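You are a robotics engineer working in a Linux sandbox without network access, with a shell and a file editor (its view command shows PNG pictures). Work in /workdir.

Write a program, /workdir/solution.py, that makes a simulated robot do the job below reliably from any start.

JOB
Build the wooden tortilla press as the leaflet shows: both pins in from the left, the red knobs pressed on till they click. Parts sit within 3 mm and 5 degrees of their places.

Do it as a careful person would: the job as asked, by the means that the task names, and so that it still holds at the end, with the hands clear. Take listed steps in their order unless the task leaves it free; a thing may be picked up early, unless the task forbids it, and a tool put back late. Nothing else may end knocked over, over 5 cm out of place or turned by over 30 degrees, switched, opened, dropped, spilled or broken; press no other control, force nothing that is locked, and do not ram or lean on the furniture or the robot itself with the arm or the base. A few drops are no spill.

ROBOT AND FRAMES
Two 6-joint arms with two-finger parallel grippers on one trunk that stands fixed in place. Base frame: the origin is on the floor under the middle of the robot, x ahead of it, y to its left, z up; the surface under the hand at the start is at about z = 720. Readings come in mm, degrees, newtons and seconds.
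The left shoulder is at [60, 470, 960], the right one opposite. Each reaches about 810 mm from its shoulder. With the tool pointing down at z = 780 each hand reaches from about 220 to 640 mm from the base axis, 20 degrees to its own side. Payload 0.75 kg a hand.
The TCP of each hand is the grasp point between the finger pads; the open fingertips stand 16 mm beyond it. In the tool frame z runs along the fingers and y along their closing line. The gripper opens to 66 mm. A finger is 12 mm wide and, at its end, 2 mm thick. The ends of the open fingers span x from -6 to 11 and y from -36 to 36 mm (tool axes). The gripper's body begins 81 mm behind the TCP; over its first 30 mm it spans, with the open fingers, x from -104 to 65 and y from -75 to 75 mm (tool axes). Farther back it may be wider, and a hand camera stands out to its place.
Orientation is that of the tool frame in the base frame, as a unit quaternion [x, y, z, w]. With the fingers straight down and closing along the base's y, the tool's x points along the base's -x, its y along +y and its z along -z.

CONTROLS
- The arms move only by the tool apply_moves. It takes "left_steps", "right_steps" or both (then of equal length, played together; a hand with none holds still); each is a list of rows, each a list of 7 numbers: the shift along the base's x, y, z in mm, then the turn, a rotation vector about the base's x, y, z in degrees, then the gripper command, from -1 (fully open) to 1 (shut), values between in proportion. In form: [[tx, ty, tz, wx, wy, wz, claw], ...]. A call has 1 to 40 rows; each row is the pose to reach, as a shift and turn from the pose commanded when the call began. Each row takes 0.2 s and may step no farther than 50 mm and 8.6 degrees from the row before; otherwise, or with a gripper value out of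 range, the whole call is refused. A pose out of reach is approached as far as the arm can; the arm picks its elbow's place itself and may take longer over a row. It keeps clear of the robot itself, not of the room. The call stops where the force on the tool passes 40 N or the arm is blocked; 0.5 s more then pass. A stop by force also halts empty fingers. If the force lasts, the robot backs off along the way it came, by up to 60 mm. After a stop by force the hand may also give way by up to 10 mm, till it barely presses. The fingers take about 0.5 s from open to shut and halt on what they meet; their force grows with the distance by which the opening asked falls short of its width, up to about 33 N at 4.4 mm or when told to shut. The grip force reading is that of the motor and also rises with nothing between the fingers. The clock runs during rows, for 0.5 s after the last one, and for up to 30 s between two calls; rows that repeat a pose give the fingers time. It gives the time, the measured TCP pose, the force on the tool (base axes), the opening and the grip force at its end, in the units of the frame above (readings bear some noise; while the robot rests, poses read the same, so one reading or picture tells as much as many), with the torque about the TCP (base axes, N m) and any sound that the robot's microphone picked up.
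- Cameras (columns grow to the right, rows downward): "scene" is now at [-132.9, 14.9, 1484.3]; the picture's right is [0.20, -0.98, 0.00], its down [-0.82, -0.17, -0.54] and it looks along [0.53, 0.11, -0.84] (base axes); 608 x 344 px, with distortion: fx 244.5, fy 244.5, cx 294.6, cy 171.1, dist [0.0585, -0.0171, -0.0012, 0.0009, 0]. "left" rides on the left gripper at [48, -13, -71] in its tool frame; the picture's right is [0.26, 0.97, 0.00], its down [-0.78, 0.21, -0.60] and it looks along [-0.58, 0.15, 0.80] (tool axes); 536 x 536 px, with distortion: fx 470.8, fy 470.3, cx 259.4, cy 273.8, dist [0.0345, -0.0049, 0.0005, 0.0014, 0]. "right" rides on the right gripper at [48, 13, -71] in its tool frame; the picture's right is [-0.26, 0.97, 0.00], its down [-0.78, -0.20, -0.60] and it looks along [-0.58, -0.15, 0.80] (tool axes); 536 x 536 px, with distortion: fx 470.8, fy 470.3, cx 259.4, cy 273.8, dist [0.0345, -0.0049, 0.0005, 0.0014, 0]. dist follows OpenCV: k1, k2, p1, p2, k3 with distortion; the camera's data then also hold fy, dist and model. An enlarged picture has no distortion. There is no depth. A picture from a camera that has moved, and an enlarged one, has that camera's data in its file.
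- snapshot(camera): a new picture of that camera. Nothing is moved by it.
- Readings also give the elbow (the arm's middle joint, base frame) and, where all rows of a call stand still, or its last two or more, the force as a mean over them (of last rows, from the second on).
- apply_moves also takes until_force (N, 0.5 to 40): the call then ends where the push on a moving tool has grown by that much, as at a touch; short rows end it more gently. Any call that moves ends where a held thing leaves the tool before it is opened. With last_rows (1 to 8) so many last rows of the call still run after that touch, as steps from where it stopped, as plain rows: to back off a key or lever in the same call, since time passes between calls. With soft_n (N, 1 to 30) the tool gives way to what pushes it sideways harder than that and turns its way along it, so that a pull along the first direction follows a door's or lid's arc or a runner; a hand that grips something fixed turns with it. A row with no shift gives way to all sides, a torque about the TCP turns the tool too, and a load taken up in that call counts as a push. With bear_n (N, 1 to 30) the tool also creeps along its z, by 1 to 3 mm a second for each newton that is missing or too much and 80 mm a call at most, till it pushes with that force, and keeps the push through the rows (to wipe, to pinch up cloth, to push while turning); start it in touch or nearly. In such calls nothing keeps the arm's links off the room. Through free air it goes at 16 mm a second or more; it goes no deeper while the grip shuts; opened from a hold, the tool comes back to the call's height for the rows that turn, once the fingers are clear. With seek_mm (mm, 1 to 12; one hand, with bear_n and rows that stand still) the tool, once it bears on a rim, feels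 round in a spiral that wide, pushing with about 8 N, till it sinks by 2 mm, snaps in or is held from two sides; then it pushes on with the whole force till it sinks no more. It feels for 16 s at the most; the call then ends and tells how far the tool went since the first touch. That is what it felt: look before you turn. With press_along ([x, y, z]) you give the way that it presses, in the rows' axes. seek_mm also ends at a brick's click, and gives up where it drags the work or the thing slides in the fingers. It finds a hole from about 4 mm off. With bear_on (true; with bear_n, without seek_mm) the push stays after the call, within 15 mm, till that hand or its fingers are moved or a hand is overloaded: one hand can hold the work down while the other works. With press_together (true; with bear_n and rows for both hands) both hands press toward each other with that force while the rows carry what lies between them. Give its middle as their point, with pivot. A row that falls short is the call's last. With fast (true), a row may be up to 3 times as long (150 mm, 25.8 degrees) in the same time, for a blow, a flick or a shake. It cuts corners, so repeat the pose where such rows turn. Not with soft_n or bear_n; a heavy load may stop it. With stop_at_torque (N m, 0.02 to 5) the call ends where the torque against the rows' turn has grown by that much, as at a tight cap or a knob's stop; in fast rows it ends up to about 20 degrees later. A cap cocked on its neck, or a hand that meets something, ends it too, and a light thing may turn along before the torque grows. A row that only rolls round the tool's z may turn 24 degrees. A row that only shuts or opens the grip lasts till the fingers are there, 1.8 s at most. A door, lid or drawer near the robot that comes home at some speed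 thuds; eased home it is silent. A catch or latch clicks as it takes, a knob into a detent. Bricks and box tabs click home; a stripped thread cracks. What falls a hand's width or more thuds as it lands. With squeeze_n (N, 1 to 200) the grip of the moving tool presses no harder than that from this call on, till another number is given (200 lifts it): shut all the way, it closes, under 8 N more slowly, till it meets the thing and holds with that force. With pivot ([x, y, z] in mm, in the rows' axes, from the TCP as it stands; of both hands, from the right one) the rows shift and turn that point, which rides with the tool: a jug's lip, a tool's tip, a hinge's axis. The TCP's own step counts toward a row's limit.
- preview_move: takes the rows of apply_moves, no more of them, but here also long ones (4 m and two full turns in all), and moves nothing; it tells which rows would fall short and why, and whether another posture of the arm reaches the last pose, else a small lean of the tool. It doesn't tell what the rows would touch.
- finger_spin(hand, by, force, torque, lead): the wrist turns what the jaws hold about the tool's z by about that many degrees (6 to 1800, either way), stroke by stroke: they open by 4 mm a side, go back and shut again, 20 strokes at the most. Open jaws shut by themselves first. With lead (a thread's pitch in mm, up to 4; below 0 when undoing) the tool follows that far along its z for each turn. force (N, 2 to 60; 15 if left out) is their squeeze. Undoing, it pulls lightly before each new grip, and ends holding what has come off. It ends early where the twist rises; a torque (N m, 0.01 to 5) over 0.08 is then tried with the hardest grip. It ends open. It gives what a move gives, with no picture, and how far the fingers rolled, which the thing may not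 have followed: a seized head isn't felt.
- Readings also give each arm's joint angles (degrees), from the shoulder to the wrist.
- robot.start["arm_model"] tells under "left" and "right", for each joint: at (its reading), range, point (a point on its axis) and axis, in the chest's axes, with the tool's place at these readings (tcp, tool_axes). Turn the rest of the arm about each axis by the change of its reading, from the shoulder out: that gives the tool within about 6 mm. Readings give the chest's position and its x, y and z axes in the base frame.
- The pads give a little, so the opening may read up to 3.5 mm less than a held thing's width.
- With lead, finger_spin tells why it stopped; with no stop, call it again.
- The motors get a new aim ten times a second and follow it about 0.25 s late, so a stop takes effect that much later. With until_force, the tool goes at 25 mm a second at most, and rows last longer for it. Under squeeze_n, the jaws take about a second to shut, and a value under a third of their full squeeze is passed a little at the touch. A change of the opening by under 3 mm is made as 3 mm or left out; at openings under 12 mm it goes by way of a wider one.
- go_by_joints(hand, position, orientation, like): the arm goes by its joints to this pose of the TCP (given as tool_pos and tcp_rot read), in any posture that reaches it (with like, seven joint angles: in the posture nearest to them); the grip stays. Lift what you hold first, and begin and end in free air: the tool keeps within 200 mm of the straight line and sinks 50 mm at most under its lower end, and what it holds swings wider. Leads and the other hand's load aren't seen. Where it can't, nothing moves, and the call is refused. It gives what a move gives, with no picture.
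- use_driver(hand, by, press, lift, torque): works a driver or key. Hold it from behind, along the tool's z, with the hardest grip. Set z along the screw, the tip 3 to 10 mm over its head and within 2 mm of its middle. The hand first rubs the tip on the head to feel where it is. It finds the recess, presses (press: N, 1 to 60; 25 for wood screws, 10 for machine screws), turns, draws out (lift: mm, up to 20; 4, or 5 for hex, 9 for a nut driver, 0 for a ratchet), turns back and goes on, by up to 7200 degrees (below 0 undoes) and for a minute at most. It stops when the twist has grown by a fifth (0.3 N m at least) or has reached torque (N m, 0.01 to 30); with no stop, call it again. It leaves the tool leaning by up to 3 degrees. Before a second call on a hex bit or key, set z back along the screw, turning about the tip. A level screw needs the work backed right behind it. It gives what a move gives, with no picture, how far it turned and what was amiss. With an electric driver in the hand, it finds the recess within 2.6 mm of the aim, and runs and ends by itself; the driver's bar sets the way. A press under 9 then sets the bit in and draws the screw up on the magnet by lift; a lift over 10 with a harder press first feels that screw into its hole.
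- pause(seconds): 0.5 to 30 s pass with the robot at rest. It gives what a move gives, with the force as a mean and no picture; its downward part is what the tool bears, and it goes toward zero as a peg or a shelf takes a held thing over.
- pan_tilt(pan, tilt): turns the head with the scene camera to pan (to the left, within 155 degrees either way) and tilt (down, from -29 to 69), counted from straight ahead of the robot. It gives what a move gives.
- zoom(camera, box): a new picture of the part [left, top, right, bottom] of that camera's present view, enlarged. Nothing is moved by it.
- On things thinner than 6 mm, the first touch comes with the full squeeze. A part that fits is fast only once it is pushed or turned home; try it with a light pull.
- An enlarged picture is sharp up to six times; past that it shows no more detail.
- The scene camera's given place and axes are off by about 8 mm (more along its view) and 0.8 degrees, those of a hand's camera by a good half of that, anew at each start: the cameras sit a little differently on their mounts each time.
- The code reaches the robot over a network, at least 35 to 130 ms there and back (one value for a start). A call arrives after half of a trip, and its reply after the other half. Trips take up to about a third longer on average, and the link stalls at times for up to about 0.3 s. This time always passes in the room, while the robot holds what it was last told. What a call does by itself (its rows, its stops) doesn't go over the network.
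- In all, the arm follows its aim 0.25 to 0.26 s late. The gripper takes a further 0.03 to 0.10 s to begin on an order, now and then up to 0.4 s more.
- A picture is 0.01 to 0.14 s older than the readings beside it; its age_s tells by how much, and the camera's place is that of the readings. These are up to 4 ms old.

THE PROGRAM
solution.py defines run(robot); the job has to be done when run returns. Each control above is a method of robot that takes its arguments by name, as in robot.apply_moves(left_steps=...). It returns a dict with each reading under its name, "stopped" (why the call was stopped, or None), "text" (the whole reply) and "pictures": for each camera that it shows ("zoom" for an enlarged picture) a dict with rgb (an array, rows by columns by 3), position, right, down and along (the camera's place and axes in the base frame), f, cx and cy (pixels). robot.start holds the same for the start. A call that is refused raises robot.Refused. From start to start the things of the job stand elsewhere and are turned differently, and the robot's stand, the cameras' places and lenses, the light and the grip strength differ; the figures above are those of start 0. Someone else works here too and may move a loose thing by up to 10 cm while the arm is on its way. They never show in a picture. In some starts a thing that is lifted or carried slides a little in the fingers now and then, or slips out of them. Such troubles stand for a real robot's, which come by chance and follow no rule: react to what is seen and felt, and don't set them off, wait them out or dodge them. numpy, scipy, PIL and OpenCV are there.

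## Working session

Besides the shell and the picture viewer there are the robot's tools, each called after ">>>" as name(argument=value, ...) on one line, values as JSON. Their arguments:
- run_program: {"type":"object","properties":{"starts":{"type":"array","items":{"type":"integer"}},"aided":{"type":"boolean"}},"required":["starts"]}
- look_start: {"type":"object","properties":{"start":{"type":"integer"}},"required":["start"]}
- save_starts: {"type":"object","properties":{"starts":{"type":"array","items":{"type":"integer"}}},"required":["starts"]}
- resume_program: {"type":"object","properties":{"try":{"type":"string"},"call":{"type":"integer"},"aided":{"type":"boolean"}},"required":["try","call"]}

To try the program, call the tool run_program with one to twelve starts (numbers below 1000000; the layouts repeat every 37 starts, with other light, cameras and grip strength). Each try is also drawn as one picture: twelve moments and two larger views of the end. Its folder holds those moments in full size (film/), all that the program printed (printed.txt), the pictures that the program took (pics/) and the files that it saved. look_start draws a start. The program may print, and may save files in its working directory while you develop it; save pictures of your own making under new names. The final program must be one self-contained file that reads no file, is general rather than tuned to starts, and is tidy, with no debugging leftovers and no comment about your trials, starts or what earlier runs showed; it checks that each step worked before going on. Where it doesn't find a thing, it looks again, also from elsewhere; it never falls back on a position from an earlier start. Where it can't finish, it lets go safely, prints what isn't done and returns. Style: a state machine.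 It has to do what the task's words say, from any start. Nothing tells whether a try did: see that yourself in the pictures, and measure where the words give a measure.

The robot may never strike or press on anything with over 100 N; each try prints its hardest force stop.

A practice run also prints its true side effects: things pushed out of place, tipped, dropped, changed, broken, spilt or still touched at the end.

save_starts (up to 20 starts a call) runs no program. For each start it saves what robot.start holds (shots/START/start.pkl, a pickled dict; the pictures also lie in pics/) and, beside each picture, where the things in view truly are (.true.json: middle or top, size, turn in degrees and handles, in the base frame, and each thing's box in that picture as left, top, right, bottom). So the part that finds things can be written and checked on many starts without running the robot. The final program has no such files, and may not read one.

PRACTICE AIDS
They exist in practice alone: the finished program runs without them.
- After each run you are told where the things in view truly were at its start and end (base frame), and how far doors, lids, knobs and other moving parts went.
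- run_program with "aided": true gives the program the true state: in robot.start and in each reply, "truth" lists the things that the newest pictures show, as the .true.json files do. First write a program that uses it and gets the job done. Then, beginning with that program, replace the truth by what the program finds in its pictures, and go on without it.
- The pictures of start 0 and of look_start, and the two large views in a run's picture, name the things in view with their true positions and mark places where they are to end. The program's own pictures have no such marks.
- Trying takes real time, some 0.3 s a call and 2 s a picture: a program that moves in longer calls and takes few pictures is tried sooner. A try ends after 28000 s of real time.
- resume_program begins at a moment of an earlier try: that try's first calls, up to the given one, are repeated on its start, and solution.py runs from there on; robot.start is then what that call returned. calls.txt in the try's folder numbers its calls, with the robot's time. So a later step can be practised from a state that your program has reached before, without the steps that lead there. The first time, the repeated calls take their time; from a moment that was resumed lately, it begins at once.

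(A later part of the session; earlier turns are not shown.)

```bash
cd /workdir; sed -n 1,420p src/h_job.py
```

```text
# ------------------------------------------------------------------------------------------------ the leaflet

class Mating(NamedTuple):
    """How a kind of part goes to its seat, in the base's axes."""
    hand: str  # the arm that usually does it
    way: np.ndarray  # the direction in which the part goes home
    nose: np.ndarray  # the point of the part that has to be right
    gates: list  # offsets from the seat, in free air, at which the part is lined up
    stages: list  # distances from the seat, in touch, at which the progress is checked
    stride: float = 6  # the longest push, which also limits the force where the part sticks
    slack: float = 1.5  # how far short of its seat the part may be let go


MATINGS = {**dict.fromkeys(("block", "post"), Mating("left", -Z, -TENON * Z, [36 * Z, 18 * Z], [8, 0], slack=3)),
           "lid": Mating("right", -Z, LID_HOLE, [12 * X + 97 * Z, 50 * Z], [36, 17, 5, 0]),
           "bar": Mating("left", -Z, 0 * Z, [32 * Z, 13 * Z], [3, 0]),
           "lever": Mating("right", -Z, LEVER_HOLE, [58 * Z, 38 * Z], [18, 5, 0]),
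           "pin": Mating("left", -Y, -PIN_LENGTH * Y, [125 * Y, 103 * Y], [80, 52, 19, 0], 9.5, 6),
           "knob": Mating("right", Y, 0 * Y, [-33 * Y, -15 * Y], [5])}
# These parts lie flat on what is under them, and nothing but their pin fixes them lengthwise.
SLIDING = ("lid", "lever")
# They have hardly any play between their uprights, so they go in on a slant. For each: the angle, the middle of its
# underside between the uprights, and how far it is from its seat when that is level with their tops.
SLANTS = {"lid": (12, LID_HOLE - 10.6 * Z, 26.6), "lever": (18, LEVER_HOLE - 12 * Z, 28.0)}
# How far a seated part may give when it is touched: blocks and posts rock in their mortises.
PLAY = {**dict.fromkeys(("block", "post"), spread((0.15, 0.15, 0.25), (1.0, 0.6, 0.5))),
        **dict.fromkeys(SLIDING, spread((0.4, 0.3, 0.02), (0.02, 0.02, 0.2))),
        "bar": spread(0.12, 0.2), "knob": spread(0.12, 0.25)}
# How far from its place a seated part is looked for when nothing is taken for known.
AFRESH = {**dict.fromkeys(("block", "post"), spread((0.5, 0.7, 0.1), (1.2, 0.6, 1))),
          **dict.fromkeys(("lid", "bar", "lever"), spread((1, 2, 0.1), (0.5, 0.2, 1.3))),
          "pin": spread((0.5, 2, 0.3), 0.4), "knob": spread(0.3, 0.4)}
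SIDEWAYS = spread(Y, X + Z)  # the part of that which the head's camera can judge by itself
# The point of a part that later parts have to meet.
MEETINGS = {"block": BLOCK_HOLE, "post": POST_HOLE, "lid": np.array([-25.0, 0, 38]), "lever": LEVER_HOLE,
            "pin": -PIN_LENGTH * Y}


class Step(NamedTuple):
    """A step of the leaflet: where the part's origin belongs in the base's axes, and the steps whose parts guide it."""
    name: str
    kind: str
    place: tuple
    guides: tuple = ()


STEPS = [RIGHT_BLOCK := Step("right hinge block", "block", (100, -31.5, 0)),
         LEFT_BLOCK := Step("left hinge block", "block", (100, 31.5, 0)),
         RIGHT_POST := Step("right lever post", "post", (-100, -27.5, 0)),
         LEFT_POST := Step("left lever post", "post", (-100, 27.5, 0)),
         LID := Step("lid", "lid", (15.8, 0, 0), (RIGHT_BLOCK, LEFT_BLOCK)),
         HINGE_PIN := Step("hinge pin", "pin", (100, 42.5, 28.2), (LEFT_BLOCK, LID, RIGHT_BLOCK)),
         Step("hinge knob", "knob", (100, -44.7, 28.2), (HINGE_PIN,)),
         BAR := Step("pressure bar", "bar", (-9.3, 0, 45.2), (LID,)),
         LEVER := Step("lever", "lever", (1, 0, 64.2), (RIGHT_POST, LEFT_POST)),
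         LEVER_PIN := Step("lever pin", "pin", (-100, 42.5, 64.5), (LEFT_POST, LEVER, RIGHT_POST)),
         LEVER_KNOB := Step("lever knob", "knob", (-100, -44.7, 64.5), (LEVER_PIN,))]


# ------------------------------------------------------------------------------------------------ the job

DRAWN_EDGE = 255.0  # the base's near edge comes this far toward the robot
# Where, in the board's axes, a missing part is searched for, and how far forward and inward the camera looks.
REGIONS = [(20, 330, 10), (0, -220, 10), (-200, 170, 0), (-200, -170, 0), (-60, 0, 20), (-190, 400, 0), (-190, -400, 0)]
SIGHTS = [(0.45, 0.35), (0.15, 0.7), (0.7, 0.1)]


class State(enum.Enum):
    SURVEY = enum.auto()
    DRAW_BASE = enum.auto()
    NEXT_STEP = enum.auto()
    TAKE_STOCK = enum.auto()
    PICK = enum.auto()
    SET_ASIDE = enum.auto()
    MATE = enum.auto()
    PUSH_HOME = enum.auto()
    RETURN_BASE = enum.auto()
    TRUE_UP = enum.auto()
    LET_GO = enum.auto()
    REPORT = enum.auto()
    DONE = enum.auto()


# How often a state may be entered for one step of the leaflet before it is given up.
USUAL_ATTEMPTS, ATTEMPTS = 8, {State.NEXT_STEP: 24, State.TAKE_STOCK: 16, State.RETURN_BASE: 24, State.TRUE_UP: 16}


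class Job:
    """The state machine. Each state is a method that does its work, checks it, and names the next state."""

    def __init__(self, robot):
        self.rig = Rig(robot)
        self.bench, self.belief = Bench(self.rig), self.rig.belief
        self.base = self.bench.base
        self.state, self.step, self.arm = State.SURVEY, STEPS[0], self.rig.left
        self.placed, self.clicked, self.attempts = {}, set(), collections.Counter()
        self.eyes, self.exits, self.missed, self.slack = [], {}, set(), 0.0

    def run(self):
        # For each state: its work, the state that follows trouble, and the one that follows when it is given up.
        table = {State.SURVEY: (self.survey, State.SURVEY, State.REPORT),
                 State.DRAW_BASE: (self.draw_base, State.DRAW_BASE, State.RETURN_BASE),
                 State.NEXT_STEP: (self.next_step, State.NEXT_STEP, State.LET_GO),
                 State.TAKE_STOCK: (self.take_stock, State.TAKE_STOCK, State.LET_GO),
                 State.PICK: (self.pick, State.TAKE_STOCK, State.LET_GO),
                 State.SET_ASIDE: (self.set_aside, State.TAKE_STOCK, State.LET_GO),
                 State.MATE: (self.mate, State.TAKE_STOCK, State.LET_GO),
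                 State.PUSH_HOME: (self.push_home, State.TAKE_STOCK, State.LET_GO),
                 State.LET_GO: (self.let_go, State.LET_GO, State.RETURN_BASE),
                 State.RETURN_BASE: (self.return_base, State.RETURN_BASE, State.TRUE_UP),
                 State.TRUE_UP: (self.true_up, State.TRUE_UP, State.REPORT),
                 State.REPORT: (self.report, State.REPORT, State.DONE)}
        while self.state is not State.DONE:
            work, retry, give_up = table[self.state]
            key = (self.state, self.step)
            self.attempts[key] += 1
            if self.attempts[key] > ATTEMPTS.get(self.state, USUAL_ATTEMPTS):
                self.state = give_up
                continue
            try:
                self.state = work()
            except Exception as trouble:
                print(f"{self.state.name.lower()} ({self.step.name}): {trouble}")
                self.state = retry
            self.withdraw()

    # ---------------------------------------------------------------- looking

    def look(self, at, arms=None, width=260):
        """Looks at a spot with the head and the hands. Gives the views and the share of each body's edges found."""
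        views = [self.rig.shoot(arm, at, width) for arm in (None, *(self.eyes if arms is None else arms))]
        return views, self.bench.fit(views)

    def loosen_press(self, moved):
        self.belief.loosen(self.base, moved * spread((1, 1, 0.15), (0.1, 0.2, 0.4)))
        for step, part in self.placed.items():
            if step.kind == "pin":
                self.thread(step, part, 0, 0.4 * moved)
            else:
                self.belief.loosen(part, moved * PLAY[part.kind] * (1 if self.eyes else SIDEWAYS))

    def look_at_base(self, at, moved):
        """Looks at a spot of the press, which may have moved by some millimetres, or more if the views do not fit."""
        self.loosen_press(moved)
        saved = self.belief.save()
        views, shares = self.look(at, width=300)
        for _ in range(2):
            if shares.get(self.base, 1) < 0.85:
                self.loosen_press(1.5)
                shares = self.bench.fit(views)
        if shares.get(self.base, 1) < 0.7:
            self.belief.restore(saved)
            shares = self.bench.find_base(views)
        pinned = {guide for step in self.placed if step.kind == "pin" for guide in step.guides}
        for step, part in self.placed.items():
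            if shares.get(part, 1) > 0.6:
                continue
            least = max(self.bench.merit(part, views, shares) + 0.1, 0.35)
            seated = [(self.seat(step), spread(1.2, 1.2), pose(part.middle))]
            if step.kind != "pin" and self.bench.choose(part, views, seated, part.parent, least):
                continue
            if shares[part] < 0.45:
                self.belief.loosen(part, spread(1.5, 1.5))
            loose = step.kind != "pin" and step not in pinned | self.clicked
            if loose and not self.covered(part, shares) and self.bench.merit(part, views, shares, 1) < -0.1:
                self.find_nearby(part, views)
        return views, shares

    def covered(self, part, shares):
        """Whether another part has gone astray so close by that it may hide this one."""
        others = [other for other in self.bench.parts if other not in self.placed.values()]
        return any(length(other.middle - part.middle) < SHAPES[other.kind].size + 40
                   for other in others if not other.known or shares.get(other, 1) < 0.5)

    def find_nearby(self, part, views):
        """Looks for a part close to where it was put. If it is not there, its step is to be done again."""
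        if not self.bench.choose(part, views, [(part.pose, spread(4, 5), pose(part.middle))], part.parent, 0.35):
            part.known, self.placed = False, {step: other for step, other in self.placed.items() if other is not part}
            raise Trouble(f"the {part.kind} is not where it was put")

    def watch(self, moved):
        """Looks at the part in the working hand and at what lies round it. Tells whether it is still held as it was."""
        arm, part = self.arm, self.arm.held
        self.check_hold(arm)
        before = part.local
        self.belief.loosen(part, (0.4 + moved) * spread((0.5, 0.1, 0.5), (0.15, 0.8, 0.15)), arm.pose)
        views, shares = self.look_at_base(carry(part.pose, MATINGS[part.kind].nose), moved)
        threaded = part.kind == "pin" and apart(part.pose, self.seat(self.step))[0] < 75
        if shares.get(part, 0) < 0.85 and not threaded and not self.bench.find_in_hand(arm, views, shares):
            raise Trouble(f"the {part.kind} is not to be seen in the hand")
        distance, angle = mismatch(part.kind, before, part.local)
        return distance < 6 and angle < 7

    def check_hold(self, arm):
        if arm.held and abs(arm.gap + 1.5 - arm.grasp.width) > 4.5:
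            part, arm.held = arm.held, None
            self.belief.put(part, self.bench.board, part.pose, spread(1, 1))
            part.known = False
            raise Trouble(f"the {part.kind} has slipped from the fingers")

    def search(self, parts, centre, radius, sights):
        """Looks at a region from one side after another, till the parts are found."""
        arm = self.rig.left if centre[1] > self.bench.board.at[1] else self.rig.right
        self.rig.park(self.rig.other(arm))
        for forward_share, inward_share in sights:
            if (T := self.rig.vantage(arm, centre, (forward_share, -inward_share * arm.side, -1), 380)) is None:
                continue
            self.rig.travel(arm, T)
            views, _ = self.look(centre, [arm], 350)
            self.find(parts, views, centre, radius)
            if all(part.known for part in parts):
                return

    def find(self, parts, views, centre, radius):
        for part in parts:
            part.known = part.known or self.bench.find_in_stock(part, views)
        for part in parts:
            if not part.known and not self.bench.find_in_stock(part, views):
                self.bench.find(part, views, centre, radius)

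    def follow_up(self, views, shares, wanted):
        """Searches for loose parts that are not where they were. Tells whether all is as it was."""
        same = True
        for part in self.bench.parts:
            amiss = shares.get(part, 0) < 0.65 if part is wanted else shares.get(part, 1) < 0.25
            if amiss and part.root is self.rig.room and part not in self.placed.values():
                before = part.pose
                found = self.bench.find_again(part, views)
                distance, angle = mismatch(part.kind, before, part.pose) if found else (np.inf, 0)
                same = same and distance < 4 and angle < 5
        return same

    def locate(self):
        """The parts that could serve the present step.

        A part that has gone missing is searched for where it was, so that no hand runs into it, and all over if the
        step needs it.
        """
        parts = [part for part in self.bench.parts if part.kind == self.step.kind and part not in self.placed.values()]
        mating, seat, board = MATINGS[self.step.kind], self.seat(self.step), self.bench.board.pose
        for part in self.bench.parts:
            lost = not part.known and part in parts
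            if lost and mismatch(part.kind, part.pose, seat)[0] < length(mating.gates[0]) + 30:
                views, _ = self.look_at_base(seat[:3, 3], 1)
                depths = range(0, int(length(mating.gates[-1])), 8)
                guesses = [(seat @ pose(-depth * mating.way), spread(3, 3), seat) for depth in depths]
                self.bench.choose(part, views, guesses, self.base, 0.45)
            if part.known:
                self.missed.discard(part)
            elif part in parts or part not in self.missed:
                self.missed.add(part)
                self.search([part], np.r_[part.middle[:2], board[2, 3] + 10], 170, SIGHTS)
        for centre in carry(board, REGIONS):
            if not any(part.known for part in parts):
                self.search(parts[:1], centre, 170, SIGHTS[:2])
        near = [part for part in parts if part.known and mismatch(part.kind, part.pose, seat)[0] < 30]
        return near or [part for part in parts if part.known]

    # ---------------------------------------------------------------- seats

    def seat(self, step, guides=None):
        """The pose that a step's part should have, given where the parts that guide it truly are."""
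        offset, guides = np.zeros(3), [guide for guide in guides or step.guides if guide in self.placed]
        for guide in guides:
            meeting = MEETINGS[guide.kind]
            offset += (carry(self.placed[guide].local, meeting) - meeting - guide.place) / len(guides)
        return self.base.pose @ pose(step.place + offset * (1, step.kind != "pin", 1))

    def misfit(self, step, part):
        """How far a part is short of its seat, how far its nose is beside it, and by how much the part is turned."""
        mating, seat = MATINGS[step.kind], self.seat(step)
        points = np.array([SHAPES[step.kind].middle, mating.nose])
        middle, nose = points - carry(inv(seat) @ part.pose, points)
        return middle @ mating.way, length(np.cross(nose, mating.way)), mismatch(part.kind, part.pose, seat)[1]

    def sits(self, step, part, tolerance):
        short, aside, angle = self.misfit(step, part)
        if step.kind in ("pin", "knob"):
            return short < tolerance if step.kind == "pin" else step in self.clicked
        return abs(short) < MATINGS[step.kind].slack + 1.3 and aside < tolerance and angle < 4.5

    def thread(self, step, pin, on, doubt):
        """Notes that a pin lies in its holes and has gone further by `on`, which adds to the doubt about its depth."""
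        T = self.seat(step) @ pose((self.misfit(step, pin)[0] - on) * Y - 0.5 * Z)
        doubt = np.sqrt(doubt**2 + self.belief.doubt(pin, self.base, pin.at)[1, 1])
        self.belief.put(pin, self.base, T, spread((0.5, doubt, 0.4), 0.4), T @ pose(-42.5 * Y))

    def berth(self):
        """Where the hand needs room to hold the step's part: at its seat, or where a pin meets a leaning upright."""
        if self.step.kind != "pin":
            return self.seat(self.step)
        guide = self.step.guides[0]
        lean = carry(self.placed[guide].local, MEETINGS[guide.kind] + 15 * Z)[1] - guide.place[1]
        return self.seat(self.step) @ pose(max(lean, 0) * Y)

    def gates(self):
        return [self.base.pose[:3, :3] @ gate for gate in MATINGS[self.step.kind].gates]

    def way(self, kind):
        return self.base.pose[:3, :3] @ MATINGS[kind].way

    # ---------------------------------------------------------------- getting clear

    def withdraw(self, *arms):
        """Takes hands out of tight places by the ways noted for them, opening those that hold nothing."""
        for arm in arms or list(self.exits):
            opening, poses = self.exits.pop(arm, (None, []))
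            try:
                self.check_hold(arm)
            except Trouble as trouble:
                print(trouble)
            try:
                if opening and not arm.held and arm.opening < opening - 1:
                    self.rig.grip(arm, opening)
                if poses:
                    self.rig.follow(arm, *poses, step=8)
            except (Trouble, self.rig.robot.Refused) as trouble:
                print(f"drawing back: {trouble}")

    def release(self, stance, part, parent):
        """Lets go of a part and draws back. Unless its place is known for sure, it is looked for there."""
        arm, doubtful = stance.arm, part.parent is stance.arm.tool
        back = standoff(part.kind, inv(part.pose) @ arm.pose)
        if doubtful:
            self.belief.put(part, parent, part.pose, spread(1.0, 1.5), pose(part.middle))
        arm.held, self.exits[arm] = None, (stance.opening, [arm.pose @ pose(-back * Z)])
        self.withdraw(arm)
        views, shares = self.look_at_base(part.middle, 0.5)
        if doubtful and self.bench.merit(part, views, shares) < 0.35:
            self.find_nearby(part, views)

    def set_fingers(self, body, points, way, ahead=0 * X, keep_off=(), rotations=POKES):
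        """Sets shut fingers on a body, ready to push along `way`; `points` gives each arm's point in the body's axes.

        Two hands keep to their own sides of a screen thought between them.
        """
        relative, spot = {}, carry(body.pose, list(points.values())).mean(axis=0)
        for arm, point in points.items():
            screen = [("screen", pose(spot, (90 - 90 * arm.side) * Z))] * (len(points) - 1)
            T = touching(self.rig, arm, body, carry(body.pose, point), way, ahead, [*keep_off, *screen], rotations)
            relative[arm], arm.opening = inv(body.pose) @ T, 0
            self.rig.travel(arm, shifted(T, 45 * Z - 7 * way))
            self.eyes = [*dict.fromkeys([*self.eyes, arm])]
        self.look_at_base(spot, 0.3)
        for arm in points:
            T = body.pose @ relative[arm]
            self.note_exit(arm, T, way)
            self.rig.follow(arm, shifted(T, -6 * way), step=8)
            self.rig.settle(arm, shifted(T, -5 * way), way=way)
        self.look_at_base(spot, 0.3)
        self.rig.press({arm: (body.pose @ relative[arm], FINGERTIP, way) for arm in points}, 0, 1)

    def note_exit(self, arm, T, way):
        self.exits[arm] = (None, [shifted(T, -6 * way), shifted(T, 45 * Z - 7 * way)])

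    def shove(self, moves, way, first, most):
        """Pushes on with the fingers that are set, each by its shift. Gives the shifts that were made."""
        before = {arm: carry(arm.pose, FINGERTIP) for arm in moves}
        self.rig.press({arm: (shifted(arm.pose, by), FINGERTIP, way) for arm, by in moves.items()}, first, most, 0.5)
        for arm in moves:
            self.note_exit(arm, arm.pose, way)
        return {arm: carry(arm.pose, FINGERTIP) - before[arm] for arm in moves}

    # ---------------------------------------------------------------- the states

    def survey(self):
        """Finds the board and the parts, and how the cameras sit on the hands."""
        rig, bench = self.rig, self.bench
        attempt = self.attempts[self.state, self.step] - 1
        rig.anchor()
        rig.move({arm: arm.swing(arm.q, inverse(arm.side, PARK[arm.name])) for arm in rig.arms})
        rig.turn_head((0, 10, -10)[attempt % 3], 52 - 3 * (attempt // 3))
        if self.look(bench.board.at, [], 650)[1].get(bench.board, 0) < 0.4:
            raise Trouble("the board is not to be seen")
        views = [rig.shoot(None, carry(bench.board.pose, (0, -230, 10)), 330)]
        for arm in rig.arms:
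            sight = (0.5 - 0.15 * (attempt % 3), -(0.4 - 0.2 * (attempt % 2)) * arm.side, -1)
            T = rig.vantage(arm, carry(bench.board.pose, (-20, (160 - 10 * attempt) * arm.side, 10)), sight, 360)
            rig.travel(arm, T if T is not None else PARK[arm.name])
        for arm in rig.arms:
            views.append(rig.shoot(arm))
            arm.sighted = arm.sighted or rig.fit_camera_mount(arm, views[-1])
            if not arm.sighted:
                raise Trouble(f"the {arm.name} camera does not show its fingers well")
        saved = self.belief.save()
        found = self.belief.fit(views, bench.things + rig.left.fingers + rig.right.fingers, (1.3, 0.5, 0.2))
        if min(found.get((view, self.base), (0, 0))[1] for view in views[1:]) < 0.8:
            self.belief.restore(saved)
            raise Trouble("the hands' pictures do not match the board")
        for side, centre in ((-1, (0, -230, 10)), (1, (20, 340, 20))):
            parts = [part for part in bench.parts if SIDES[MATINGS[part.kind].hand] == side]
            for part in parts:
                part.known = part.known or (side < 0 and bench.find_in_stock(part, views))
            if not all(part.known for part in parts):
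                self.search(parts, carry(bench.board.pose, centre), 185, SIGHTS)
        return State.DRAW_BASE

    def draw_base(self):
        """Pinches the wall between a near mortise and the base's edge, lifts it over the brackets and draws it near."""
        rig, bench, board = self.rig, self.bench, self.bench.board
        goal = DRAWN_EDGE + 120 - board.at[0]
        if bench.along < goal + 15:
            return State.NEXT_STEP
        options = []
        for arm, lean in itertools.product(rig.arms, (0, 4, 8, 12, 17)):
            wall, rotation = np.array([-113.75, (28 - lean / 6) * arm.side, -9.5]), pointing(-90 * arm.side, lean)
            grasp = shifted(rotation, wall - carry(rotation, FINGERTIP))
            options.append((arm.strain(self.base.pose @ grasp) + lean / 12, arm, wall, grasp))
        _, arm, wall, grasp = min(options, key=lambda option: option[0])
        rig.park(rig.other(arm))
        self.eyes, arm.opening = [arm], 21.5
        rig.travel(arm, self.base.pose @ shifted(grasp, 45 * Z))
        for height in (45, 16):
            rig.settle(arm, self.base.pose @ shifted(grasp, height * Z), tolerance=1.5)
            self.look_at_base(carry(self.base.pose, wall), 0)
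        rig.settle(arm, self.base.pose @ shifted(grasp, 13 * Z), tolerance=0.7, way=Z)
        self.exits[arm] = (21.5, [shifted(arm.pose, 25 * Z)])
        if rig.press({arm: (self.base.pose @ grasp, FINGERTIP, -Z)}, 0, 2) > 3:
```

```bash
cd /workdir; sed -n 420,940p src/h_job.py
```

```text
        if rig.press({arm: (self.base.pose @ grasp, FINGERTIP, -Z)}, 0, 2) > 3:
            raise Trouble("the finger does not go into the mortise")
        rig.grip(arm, 0)
        if not 8 < arm.gap < 16:
            raise Trouble("the fingers have missed the base")
        level, poses = board.at[2] + BRACKET_HEIGHT + BASE_THICKNESS + wall[2], []
        for along in np.linspace(min(bench.along, -2), goal, 12):
            spot = carry(board.pose @ resting_base(along), wall)
            height = max(spot[2] + np.interp(along, (-112, 0), (1, 5)), level)
            tilt = np.interp(along, (-112, 0), (1.5, 3))
            poses.append(pose(np.r_[spot[:2], height], tilt * Y) @ shifted(grasp, -wall))
        try:
            start = carry(arm.pose, FINGERTIP)
            lifted = shifted(poses[0], (start - carry(poses[0], FINGERTIP)) * (X + Y) + X)
            if rig.press({arm: (lifted, FINGERTIP, Z)}, 4, 16, 2) > 4:
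                spot = start
            else:
                rig.move({arm: arm.line(*poses[1:], step=7)}, {arm: (FINGERTIP, 3 * Z - 2 * X)})
                spot = carry(board.pose @ resting_base(carry(inv(board.pose) @ arm.pose, FINGERTIP)[0] + 116), wall)
            rig.press({arm: (shifted(arm.pose, (spot - carry(arm.pose, FINGERTIP)) * Z), FINGERTIP, -Z)}, -2, 1, 2)
        finally:
            self.exits[arm] = (21.5, [shifted(arm.pose, 14 * Z), shifted(arm.pose, (10, 0, 50))])
            tip = carry(inv(board.pose) @ arm.pose, FINGERTIP)
            T = shifted(board.pose @ resting_base(tip[0] + 116), (tip[1] - wall[1]) * Y)
            self.belief.put(self.base, board, T, spread((3, 3, 1), (0.5, 1, 2)))
        self.withdraw()
        self.look_at_base(self.base.at, 0)
        return State.DRAW_BASE

    def next_step(self):
        """Goes through the leaflet to the first step that is not done. The latest part must suit the one to come."""
        self.eyes = []
        for step in STEPS:
            self.step = step
            if step not in self.placed:
                self.arm = next((arm for arm in self.rig.arms if arm.held and arm.held.kind == step.kind), None)
                return State.MATE if self.arm else State.PICK
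            latest = step == list(self.placed)[-1]
            if not self.sits(step, self.placed[step], 2.8):
                if step.kind == "pin" or (step.kind == "knob" and self.misfit(step, self.placed[step])[1] < 6):
                    return State.PUSH_HOME
                if latest:
                    del self.placed[step]
                    return State.NEXT_STEP
        return State.RETURN_BASE

    def take_stock(self):
        """After trouble: takes the hands away and finds out where the base is, and what lies loose on it."""
        self.eyes = []
        self.rig.park(*self.rig.arms)
        views, shares = self.look_at_board(1)
        for part in self.bench.parts:
            if part.known and part.parent is self.base and part not in self.placed.values():
                self.follow_up(views, shares, part)
        return State.NEXT_STEP

    def plan(self, parts):
        """The part to take and the stance in which to take it: straight to its seat if that is easy, else by a rest."""
        mating, options = MATINGS[self.step.kind], []
        usual = [arm for arm in self.rig.arms if arm.name == mating.hand and not arm.held]
        for arms in (usual, [arm for arm in self.rig.arms if not arm.held]):
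            for part in parts:
                planner = Planner(self.rig, self.bench, part)
                stocked = any(length(part.at - carry(self.bench.board.pose, place)) < 5 for place in STOCK[part.kind])
                fixed = part.parent is self.base or (stocked and part.kind in ("block", "post", "pin", "knob"))
                picks = planner.stances(arms, part.pose, LIFTS, SKEWS[:1] if fixed else SKEWS, least=0.6)
                places = planner.stances(arms, self.berth(), self.gates())
                options.append((*planner.direct(picks, places, mating.nose, self.way(part.kind)), part))
                if arms is not usual:
                    cost, pick, _ = planner.staged(picks.values(), places.values())
                    options.append((cost + 3, pick, part))
            cost, stance, part = min(options, key=lambda option: option[0])
            if cost < 12:
                break
        if cost == np.inf:
            for part in parts:
                part.known = False
            raise Trouble(f"no grasp suits the {self.step.kind}")
        return part, stance

    def pick(self):
        """Takes the step's part and lifts it."""
        rig, parts = self.rig, self.locate()
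        if not parts:
            raise Trouble(f"no {self.step.kind} is to be found")
        tolerance = 1.2 if self.step.kind in SLIDING else 2
        if parts[0].parent is self.base and self.step.kind != "pin" and self.sits(self.step, parts[0], tolerance):
            self.placed[self.step] = parts[0]
            return State.NEXT_STEP
        part, stance = self.plan(parts)
        planned, arm = part.pose, stance.arm
        self.hover(stance, part)
        self.belief.loosen(part, spread((0.7, 0.7, 0.1), (0.1, 0.1, 1)), pose(part.middle))
        views, shares = self.look(part.middle, width=300)
        if not self.follow_up(views, shares, part) or mismatch(part.kind, planned, part.pose)[0] > 8:
            return State.PICK
        self.reach_in(stance, part, inv(planned) @ stance.tool)
        rig.grip(arm, 0)
        if abs(arm.gap + 1.5 - stance.grasp.width) > 4.5:
            raise Trouble(f"the fingers have missed the {part.kind}")
        self.take(part, stance.grasp.pose)
        arm.grasp = stance.grasp
        arm.unsettle(1)
        self.exits[arm] = (stance.opening, [shifted(arm.pose, lift) for lift in LIFTS[::-1]])
        self.withdraw()
        return State.MATE if arm.held else State.NEXT_STEP

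    def hover(self, stance, part):
        """Takes an open hand to where it stands off from a part, and the other one out of the way."""
        self.arm, self.eyes, stance.arm.opening = stance.arm, [stance.arm], stance.opening
        self.rig.park(self.rig.other(self.arm))
        self.rig.travel(self.arm, stance.tool @ pose(-standoff(part.kind, inv(part.pose) @ stance.tool) * Z))

    def reach_in(self, stance, part, grasp):
        """Puts the open fingers round a part, with the tool at this pose in the part's axes."""
        T, back = part.pose @ grasp, pose(-standoff(part.kind, grasp) * Z)
        self.exits[self.arm] = (stance.opening, [T @ back])
        self.rig.settle(self.arm, T @ back, tolerance=1.5, way=T[:3, 2])
        self.rig.follow(self.arm, T @ pose(-3 * Z), step=7)
        self.rig.settle(self.arm, T)

    def take(self, part, grasp):
        """Notes that the working hand holds a part, with the tool at about this pose in the part's axes."""
        arm = self.arm
        deviations = spread((1.8, 0.3, 1.8), (0.7, 2.5, 0.7))
        self.belief.put(part, arm.tool, arm.pose @ inv(grasp), deviations, arm.pose @ pose(8 * Z))
        arm.held = part

    def held_grasp(self):
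        return Grasp(inv(self.arm.held.local), self.arm.grasp.width)

    def set_aside(self):
        """Sets the held part down on the table, in a pose from which a better grasp can be had."""
        rig, arm, part = self.rig, self.arm, self.arm.held
        planner = Planner(rig, self.bench, part)
        places = planner.stances(rig.arms, self.berth(), self.gates()) if part.kind == self.step.kind else {}
        hold = [Stance(0.0, arm, self.held_grasp(), part.pose, arm.pose, 0.0)]
        rest = planner.staged(hold, places.values())[2] or planner.staged(hold, [])[2]
        if rest is None:
            raise Trouble(f"there is no place to set the {part.kind} down")
        rig.park(rig.other(arm))
        self.eyes, spot = [arm], inv(self.bench.board.pose) @ rest.part
        rig.travel(arm, shifted(rest.tool, LIFTS[0]))
        for height in (LIFTS[0], 10 * Z):
            rig.settle(arm, shifted(self.bench.board.pose @ spot, height) @ inv(part.local), tolerance=1.5)
            self.watch(0)
        self.exits[arm] = (rest.opening, [shifted(arm.pose, 30 * Z)])
        rig.press({arm: (shifted(self.bench.board.pose @ spot, -3 * Z) @ inv(part.local), FINGERTIP, -Z)}, 0, 2)
        self.release(rest, part, self.bench.board)
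        return State.NEXT_STEP

    def mate(self):
        """Carries the held part to its seat, lines it up, presses it in by stages and lets go."""
        rig, step, arm, part = self.rig, self.step, self.arm, self.arm.held
        mating, self.eyes = MATINGS[step.kind], [arm]
        rig.park(rig.other(arm))
        self.watch(0)
        stance = Planner(rig, self.bench, part).stance(arm, self.held_grasp(), self.berth(), self.gates(), least=0.2)
        if stance is None:
            return State.SET_ASIDE
        self.take(part, inv(self.berth()) @ stance.tool)

        def goal(offset):
            """The tool's pose, the nose and the way. A pin is steered by the hole that it has to enter next."""
            ahead = step.guides[np.digitize(offset[1], (79, 51))] if step.kind == "pin" else None
            T = self.seat(step, ahead and [ahead]) @ pose(offset) @ inv(part.local)
            return T, carry(part.local, mating.nose), self.way(step.kind)

        if step.kind == "knob":
            self.touch_pin(step.guides[0])
        if step.kind == "pin":
            self.back_upright(step, stance)
        if step.kind in SLIDING:
            self.post_watcher(stance)
        rig.travel(arm, goal(mating.gates[0])[0])
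        for gate in mating.gates:
            for _ in range(4):
                T, nose, way = goal(gate)
                rig.settle(arm, T, nose, 2.5 if gate is mating.gates[0] else 1.0, way)
                self.exits[arm] = (stance.opening, [goal(mating.gates[0])[0]])
                if not self.watch(0):
                    return State.MATE
                if apart(T, goal(gate)[0])[0] < (8 if gate is mating.gates[0] else 2.0):
                    break
        T, nose, way = goal(mating.gates[-1])
        rig.settle(arm, T, nose, 0.6, way)
        rig.heard = ""
        for depth in mating.stages:
            self.exits[arm] = (stance.opening, [goal(gate)[0] for gate in mating.gates[::-1]])
            if step.kind in SLANTS and depth < SLANTS[step.kind][2] < self.misfit(step, part)[0]:
                self.edge_in()
            self.insert(goal, depth)
            if depth and step.kind in SLIDING:
                rig.settle(arm, *goal(depth * Z)[:2], 0.6, way if depth > 25 else self.way("pin"), free=False)
        if step.kind == "knob":
            self.snap_knob(part, lambda: goal(0 * Z))
        if step.kind in SLIDING:
            self.trim(stance)
        if step.kind == "pin":
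            self.thread(step, part, 0, 1)
        self.placed[step] = part
        self.release(stance, part, self.placed[step.guides[0]] if step.kind == "knob" else self.base)
        if step in self.clicked:
            self.ease_pin(step.guides[0])
        return State.NEXT_STEP

    def edge_in(self):
        """Dips one lower edge of the held part between the uprights, leans it on one, and sinks as it rolls level."""
        rig, arm, part = self.rig, self.arm, self.arm.held
        angle, pivot, height = SLANTS[part.kind]

        def goal(aside, up, slant=angle):
            T = pose(pivot + (0, aside * arm.side, height + up), -slant * arm.side * X) @ pose(-pivot)
            return self.seat(self.step) @ T @ inv(part.local), carry(part.local, pivot)

        rig.follow(arm, goal(-3, 10)[0], step=8)
        rig.settle(arm, *goal(-3, 10), free=False)
        if not self.watch(0.3):
            raise Trouble(f"the {part.kind} has shifted in the fingers")
        for aside, up in ((-3, -0.5), (2.5, -0.5), (2, -4.5)):
            rig.settle(arm, *goal(aside, up), 0.8, free=False)
        rig.move({arm: arm.line(goal(1, -10, 0)[0], step=5)}, {arm: ()})

    def insert(self, goal, depth):
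        """Presses the held part on to a stage. Where it sticks, it is eased back, lined up again and rubbed round."""
        rig, arm, mating = self.rig, self.arm, MATINGS[self.step.kind]
        for radius in (0, 0, 2, 3.5):
            if radius:
                _, nose, way = goal(0 * Z)
                rig.move({arm: arm.circling(nose, way, radius)}, {arm: (nose, 4 * way)})
            short = self.misfit(self.step, arm.held)[0]
            for stop in np.linspace(short, depth, 2 + int(max(short - depth, 0) / mating.stride))[1:]:
                if rig.press({arm: goal(-stop * mating.way)}, 1, 4) > 3:
                    break
            if not self.watch(1):
                raise Trouble(f"the {self.step.kind} has shifted in the fingers")
            short = self.misfit(self.step, arm.held)[0]
            if short < depth + (2.5 if depth else mating.slack):
                return
            T, nose, way = goal(-(short + 1.5) * mating.way)
            rig.move({arm: arm.correction(T, nose, 0.6)}, {arm: (nose, 0 * Z)})
        raise Trouble(f"the {self.step.kind} does not go in")

    def trim(self, stance):
        """Lets the part lie, looks whether its hole lines up, and slides it along with a fresh pinch till it does."""
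        rig, arm, part = self.rig, self.arm, self.arm.held
        offset, grasp, arm.held = inv(self.seat(self.step)) @ part.pose, inv(part.local), None
        for _ in range(4):
            flat = self.seat(self.step) @ pose(offset[:3, 3] * (1, 1, 0), turn_of(offset) * Z)
            self.belief.put(part, self.base, flat, spread((2, 1, 0.15), (0.1, 0.1, 0.8)))
            rig.grip(arm, stance.opening)
            self.look_at_base(carry(part.pose, MATINGS[part.kind].nose), 0.5)
            offset = inv(self.seat(self.step)) @ part.pose
            if abs(offset[0, 3]) < 0.8 and abs(part.local[1, 3]) < 1.8:
                return
            rig.settle(arm, shifted(part.pose @ grasp, 1.5 * Z))
            rig.grip(arm, 0)
            aside = (inv(self.base.pose) @ arm.pose @ inv(grasp))[1, 3]
            shift = -self.base.pose[:3, :3] @ (offset[0, 3], aside, 0)
            rig.settle(arm, shifted(arm.pose, shift), tolerance=0.4, free=False)
            offset[:2, 3] = 0
        self.belief.loosen(part, spread((2, 1, 0), (0, 0, 0.8)))

    def post_watcher(self, stance):
        """The working hand hides the lid or lever as it goes in, so the other hand's camera watches from the side."""
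        arm, other, part = self.arm, self.rig.other(self.arm), self.arm.held
        pieces = [*hand_pieces(arm.name, stance.opening), (part.kind, part.local)]
        swept = [(kind, shifted(stance.tool, gate) @ T) for gate in (0 * Z, *self.gates()) for kind, T in pieces]
        spot = carry(self.seat(self.step), 0.6 * MATINGS[part.kind].nose + 12 * Z)
        if other.held:
            return
        other.opening = WIDE_OPEN
        for distance in (270, 330, 400):
            if (T := self.rig.vantage(other, spot, (0.1, -other.side, -0.6), distance, swept)) is not None:
                self.rig.travel(other, T)
                self.eyes = [arm, other]
                return

    def back_upright(self, step, stance):
        """Sets the right fingers against the top of the block or post that a pin enters last, so that it cannot tip."""
        upright = self.placed[step.guides[-1]]
        point = MEETINGS[upright.kind] + (0, SHAPES[upright.kind].skin[:, 1].min(), 10)
        left_hand = [(kind, stance.tool @ T) for kind, T in hand_pieces("left", stance.opening)]
        self.set_fingers(upright, {self.rig.right: point}, -self.way("pin"), keep_off=left_hand)
        self.loosen_press(1)
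        self.eyes = [self.arm]

    def touch_pin(self, step):
        """Sets the left fingers on a pin's head and pushes the pin home; they stay there."""
        self.set_fingers(self.placed[step], {self.rig.left: PIN_HEAD * Y}, self.way("pin"))
        self.push_pin(step)

    def push_pin(self, step):
        """Pushes a pin home with the left fingers, which are on its head."""
        pin, way, arm = self.placed[step], self.way("pin"), self.rig.left
        for _ in range(8):
            short = max(self.misfit(step, pin)[0], 0)
            made = self.shove({arm: min(short + 1.2, 15) * way}, way, 1.5, 5)[arm] @ way
            self.thread(step, pin, min(made, short), 1 + abs(made) / 3)
            self.look_at_base(pin.at, 1.5)
            if self.misfit(step, pin)[0] < 1.3:
                return
        raise Trouble("the pin does not go home")

    def snap_knob(self, knob, goal):
        """Presses knob and pin together, harder and harder, till the knob is heard to take.

        The joints' leads show in the force reading, so they shrink as the force grows.
        """
        rig, left, right = self.rig, self.rig.left, self.rig.right
        pin, backing, way = self.placed[self.step.guides[0]], left.q, self.way("knob")
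        for force in (4, 9, 14, 18, 22, 26, 30, 34):
            T, nose, _ = goal()
            done = rig.move({right: right.correction(T, nose, 3), left: [backing]},
                            {right: (nose, force * way, np.interp(force, (10, 26), (1, 0))),
                             left: (FINGERTIP, -force * way, 0)})
            if "snap" in rig.heard or "click" in rig.heard:
                self.clicked.add(self.step)
                self.belief.put(knob, pin, self.seat(self.step), spread(0.3, 0.4))
                self.placed[self.step], right.held = knob, None
            if self.step in self.clicked or not done:
                break
        rig.move({right: [right.q], left: [left.q]}, {right: (), left: ()})
        self.thread(self.step.guides[0], pin, 0, 1.5)
        if not done and self.step not in self.clicked:
            self.note_exit(left, left.pose, -way)
            self.exits[right] = (None, [shifted(right.pose, -22 * way), shifted(right.pose, 30 * Z - 30 * way)])
            self.loosen_press(4)
            raise Trouble("the push on the knob was stopped")

    def ease_pin(self, step):
        """The push on its knob may have taken a pin to the end of its play. The left fingers push it back halfway."""
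        pin, way, arm = self.placed[step], self.way("pin"), self.rig.left
        if (surplus := self.misfit(step, pin)[0] - PIN_PLAY / 2) > 0.5:
            self.thread(step, pin, min(self.shove({arm: surplus * way}, way, 0, 3)[arm] @ way, surplus), 1)

    def push_home(self):
        """Pushes a pin, or a knob on its pin, the rest of the way with shut fingers."""
        step, part, right = self.step, self.placed[self.step], self.rig.right
        self.rig.park(right)
        self.touch_pin(step if step.kind == "pin" else step.guides[0])
        if step.kind == "knob" and step not in self.clicked:
            self.rig.heard = ""
            self.set_fingers(part, {right: -KNOB_LENGTH * Y}, self.way("knob"))
            T = shifted(right.pose, self.misfit(step, part)[0] * self.way("knob"))
            self.belief.loosen(part, spread((0.3, 3, 0.3), 1))
            self.snap_knob(part, lambda: (T, FINGERTIP, None))
            self.withdraw(right)
            self.look_at_base(part.at, 1)
        return State.NEXT_STEP

    def let_go(self):
        """The job cannot be finished: what the hands hold is set down."""
        self.arm = next((arm for arm in self.rig.arms if arm.held), None)
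        if self.arm is None:
            return State.RETURN_BASE
        self.set_aside()
        return State.LET_GO

    def return_base(self):
        """Slides the base home with two fingertips on its near face, and nudges it aside where a bracket is in the way.

        A nudge leaves more slack for the next decision and a push that stalls less, so that neither goes on for ever.
        """
        rig, bench = self.rig, self.bench
        self.eyes = []
        rig.park(*rig.arms)
        self.look_at_board(0.3)
        if bench.base_is_home:
            return State.TRUE_UP
        if hitch := bench.hitch(self.slack):
            end, aim = hitch
            self.slack, side = max(self.slack + 1, 0), np.sign(bench.base_ends[end, 1] - aim)
            self.nudge(self.base, ((-60, 55)[end], 85 * side, -13), side, lambda: bench.base_ends[end, 1] - aim, 9)
            return State.RETURN_BASE
        # The near edge lies on the table at first. When the base tips on to the board, the fingers have to be set anew.
        edge = bench.base_ends[0, 2]
        low, height = (True, 8) if edge < -3 else (False, 21)
        points = {arm: np.array([-120, 70 * arm.side, height - edge - BASE_THICKNESS]) for arm in rig.arms}
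        self.set_fingers(self.base, points, X, (-bench.along - 110 * low) * X)
        self.eyes, touches = [], dict.fromkeys(points, -np.inf)
        for _ in TRACK:
            before, (stop, ends) = bench.along, bench.course()
            self.slide_base(points, touches, height, stop, ends)
            if low and stop > -130:
                break
            self.look_at_board(0.3)
            stalled = bench.along - before < 0.3 * (stop - before)
            self.slack = min(self.slack, 0) - 1.5 if stalled else 0.0
            slipped = any(abs(carry(inv(self.base.pose) @ arm.pose, FINGERTIP)[1]) > 83 for arm in points)
            if stalled or slipped or bench.base_is_home or bench.hitch(self.slack):
                break
        self.belief.loosen(self.base, spread((1, 1, 2), (0.5, 1, 0.5)))
        return State.RETURN_BASE

    def look_at_board(self, moved):
        """The board is not fixed, and a push on the base may move it."""
        board = self.bench.board
        self.belief.loosen(board, spread((1.3, 1.3, 0), (0, 0, 0.2)))
        self.rig.look([self.rig.shoot(None, board.at, 560)], [board])
        return self.look_at_base(self.base.at, moved)

    def slide_base(self, points, touches, height, stop, ends):
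        """Pushes the base on to a stage of its course, with the fingertips at a height.

        `touches` keeps how far each fingertip has ever come in the base's axes; one that is short of it has lost touch.
        """
        board, (near, far) = self.bench.board, ends
        course = pose((stop, (near + far) / 2, 0), (far - near) / 240 / DEGREE * Z) @ pose(-stop * X)
        target = shifted(board.pose @ course @ resting_base(min(stop, -2)), max(stop + 2, 0) * X)
        moves, gaps = {}, {}
        for arm, point in points.items():
            tip = carry(arm.pose, FINGERTIP)
            depth, aside, _ = carry(inv(self.base.pose), tip)
            touches[arm] = max(touches[arm], depth)
            moves[arm], gaps[arm] = carry(target, point) - carry(self.base.pose, point), touches[arm] - depth
            moves[arm][1] += np.clip(aside * arm.side, 56, 74) * arm.side - aside
            moves[arm][2] = board.at[2] + height - tip[2]
        moves = {arm: move + min(gaps[arm] - min(gaps.values()), 6) * X for arm, move in moves.items()}
        lacking = np.mean([moves[arm] - made for arm, made in self.shove(moves, X, 1.5, 7).items()], axis=0)
        self.belief.put(self.base, board, shifted(target, -lacking[0] * X), spread((2.5, 2.5, 2), (0.5, 1.5, 1)))

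    def nudge(self, body, point, side, error, most):
        """Pushes a body sideways at a point on its left (1) or right (-1), as long as that lessens an error."""
        arm, way = self.rig.left if side > 0 else self.rig.right, -side * Y
        self.set_fingers(body, {arm: point}, way)
        errors, made = [np.inf, np.inf], 1.0
        while True:
            if body is self.base:
                self.belief.loosen(body, spread((0.5, 0.5 + made / 2, 1.5), (0.5, 0.7, 0.2 + made / 4)))
            self.look_at_board(0.3 if body is self.base else 2 + made / 2)
            errors.append(side * error())
            if not 0.45 < errors[-1] < errors[-3] - 0.3:
                return
            made = abs(self.shove({arm: min(0.65 * errors[-1], 5) * way}, way, most / 9, most)[arm] @ way)

    def inspect(self):
        """Has a fresh look at the press with the hands clear, fitting each part from its place. Gives the shares."""
        self.eyes = []
        self.rig.park(*self.rig.arms)
        self.look_at_board(0.3)
        for step, part in self.placed.items():
            self.belief.put(part, part.parent, self.base.pose @ pose(step.place), AFRESH[step.kind], pose(part.middle))
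        for _ in range(2):
            _, shares = self.look_at_base(self.base.at + 30 * Z, 1.5)
        return shares

    def true_up(self):
        """The parts have play sideways: brings the pins, the lid with the bar, and the lever over the base's middle.

        A touch may also make things worse, so each further one needs a greater offset to call for it.
        """
        if LEVER_KNOB not in self.clicked:
            return State.REPORT
        self.inspect()

        def offset(step):
            return self.placed[step].local[1, 3] - step.place[1] - PIN_PLAY / 2 * (step.kind == "pin")

        for step, most in ((HINGE_PIN, 2.0), (LEVER_PIN, 2.0), (BAR, 2.0), (LEVER, 1.7)):
            if abs(offset(step)) < most + 0.25 * self.attempts[step] or self.attempts[step] > 4:
                continue
            self.attempts[step] += 1
            side = np.sign(offset(step))
            if step == LEVER:
                self.centre_lever()
            elif step == BAR:
                self.square_lid(side)
            elif side > 0:
                self.nudge(self.placed[step], PIN_HEAD * Y, side, lambda: offset(step), 4)
            else:
                self.nudge(self.placed[STEPS[STEPS.index(step) + 1]], -KNOB_LENGTH * Y, side, lambda: offset(step), 4)
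            return State.TRUE_UP
        return State.REPORT

    def square_lid(self, side):
        """The lid is as wide as the base. The flat of a finger pushes it from one side till it meets the base too."""
        lid, arm, way = self.placed[LID], self.rig.left if side > 0 else self.rig.right, -side * Y
        point = np.array([-70, 85 * side, -8])
        self.set_fingers(lid, {arm: point}, way, rotations=FLATS[side])
        self.shove({arm: (side * carry(lid.local, point)[1] - 85 + 2) * way}, way, 1, 4)

    def centre_lever(self):
        """Closes the fingers lightly on the lever with the hand over the middle of the base, which draws it there."""
        rig, lever, spare = self.rig, self.placed[LEVER], 8
        planner, place = Planner(rig, self.bench, lever), self.base.pose @ pose(LEVER.place)
        holds = [Grasp(shifted(grasp.pose, -nearer * X), grasp.width + spare, grasp.cost + nearer / 15)
                 for grasp in grasps("lever") if abs(grasp.pose[1, 1]) > 0.9 for nearer in (0, 15, 30)]
        stances = (planner.stance(arm, hold, place, LIFTS, least=1.0) for arm in rig.arms for hold in holds)
        stance = min(filter(None, stances), key=lambda stance: stance.price, default=None)
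        if stance is None:
            raise Trouble("the fingers cannot get at the lever")
        arm, over = stance.arm, inv(self.base.pose) @ stance.tool
        self.hover(stance, lever)
        self.look_at_base(lever.middle, 0.5)
        self.reach_in(stance, lever, inv(lever.local) @ over)
        self.look_at_base(lever.middle, 0.5)
        for _ in range(5):
            if abs(carry(inv(self.base.pose) @ arm.pose, FINGERTIP)[1]) > 0.5:
                rig.move({arm: arm.correction(self.base.pose @ over, FINGERTIP, 2)})
        rig.grip(arm, stance.grasp.width - spare - 1)

    def report(self):
        """Takes the hands clear, has a last look, and says what is not done."""
        shares, undone = self.inspect(), []
        for step in STEPS:
            part, place = self.placed.get(step), self.base.pose @ pose(step.place)
            seen = part and shares.get(part, 1) > 0.5
            distance, angle = mismatch(step.kind, part.pose, place) if seen else (np.inf, np.inf)
            if distance > 3 or angle > 5 or (step.kind == "knob" and step not in self.clicked):
                undone.append(step.name)
        if not self.bench.base_is_home:
            undone.append("base back in its brackets")
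        print("Not done: " + ", ".join(undone) if undone else "The tortilla press is built.")
        return State.DONE


def run(robot):
    Job(robot).run()
```

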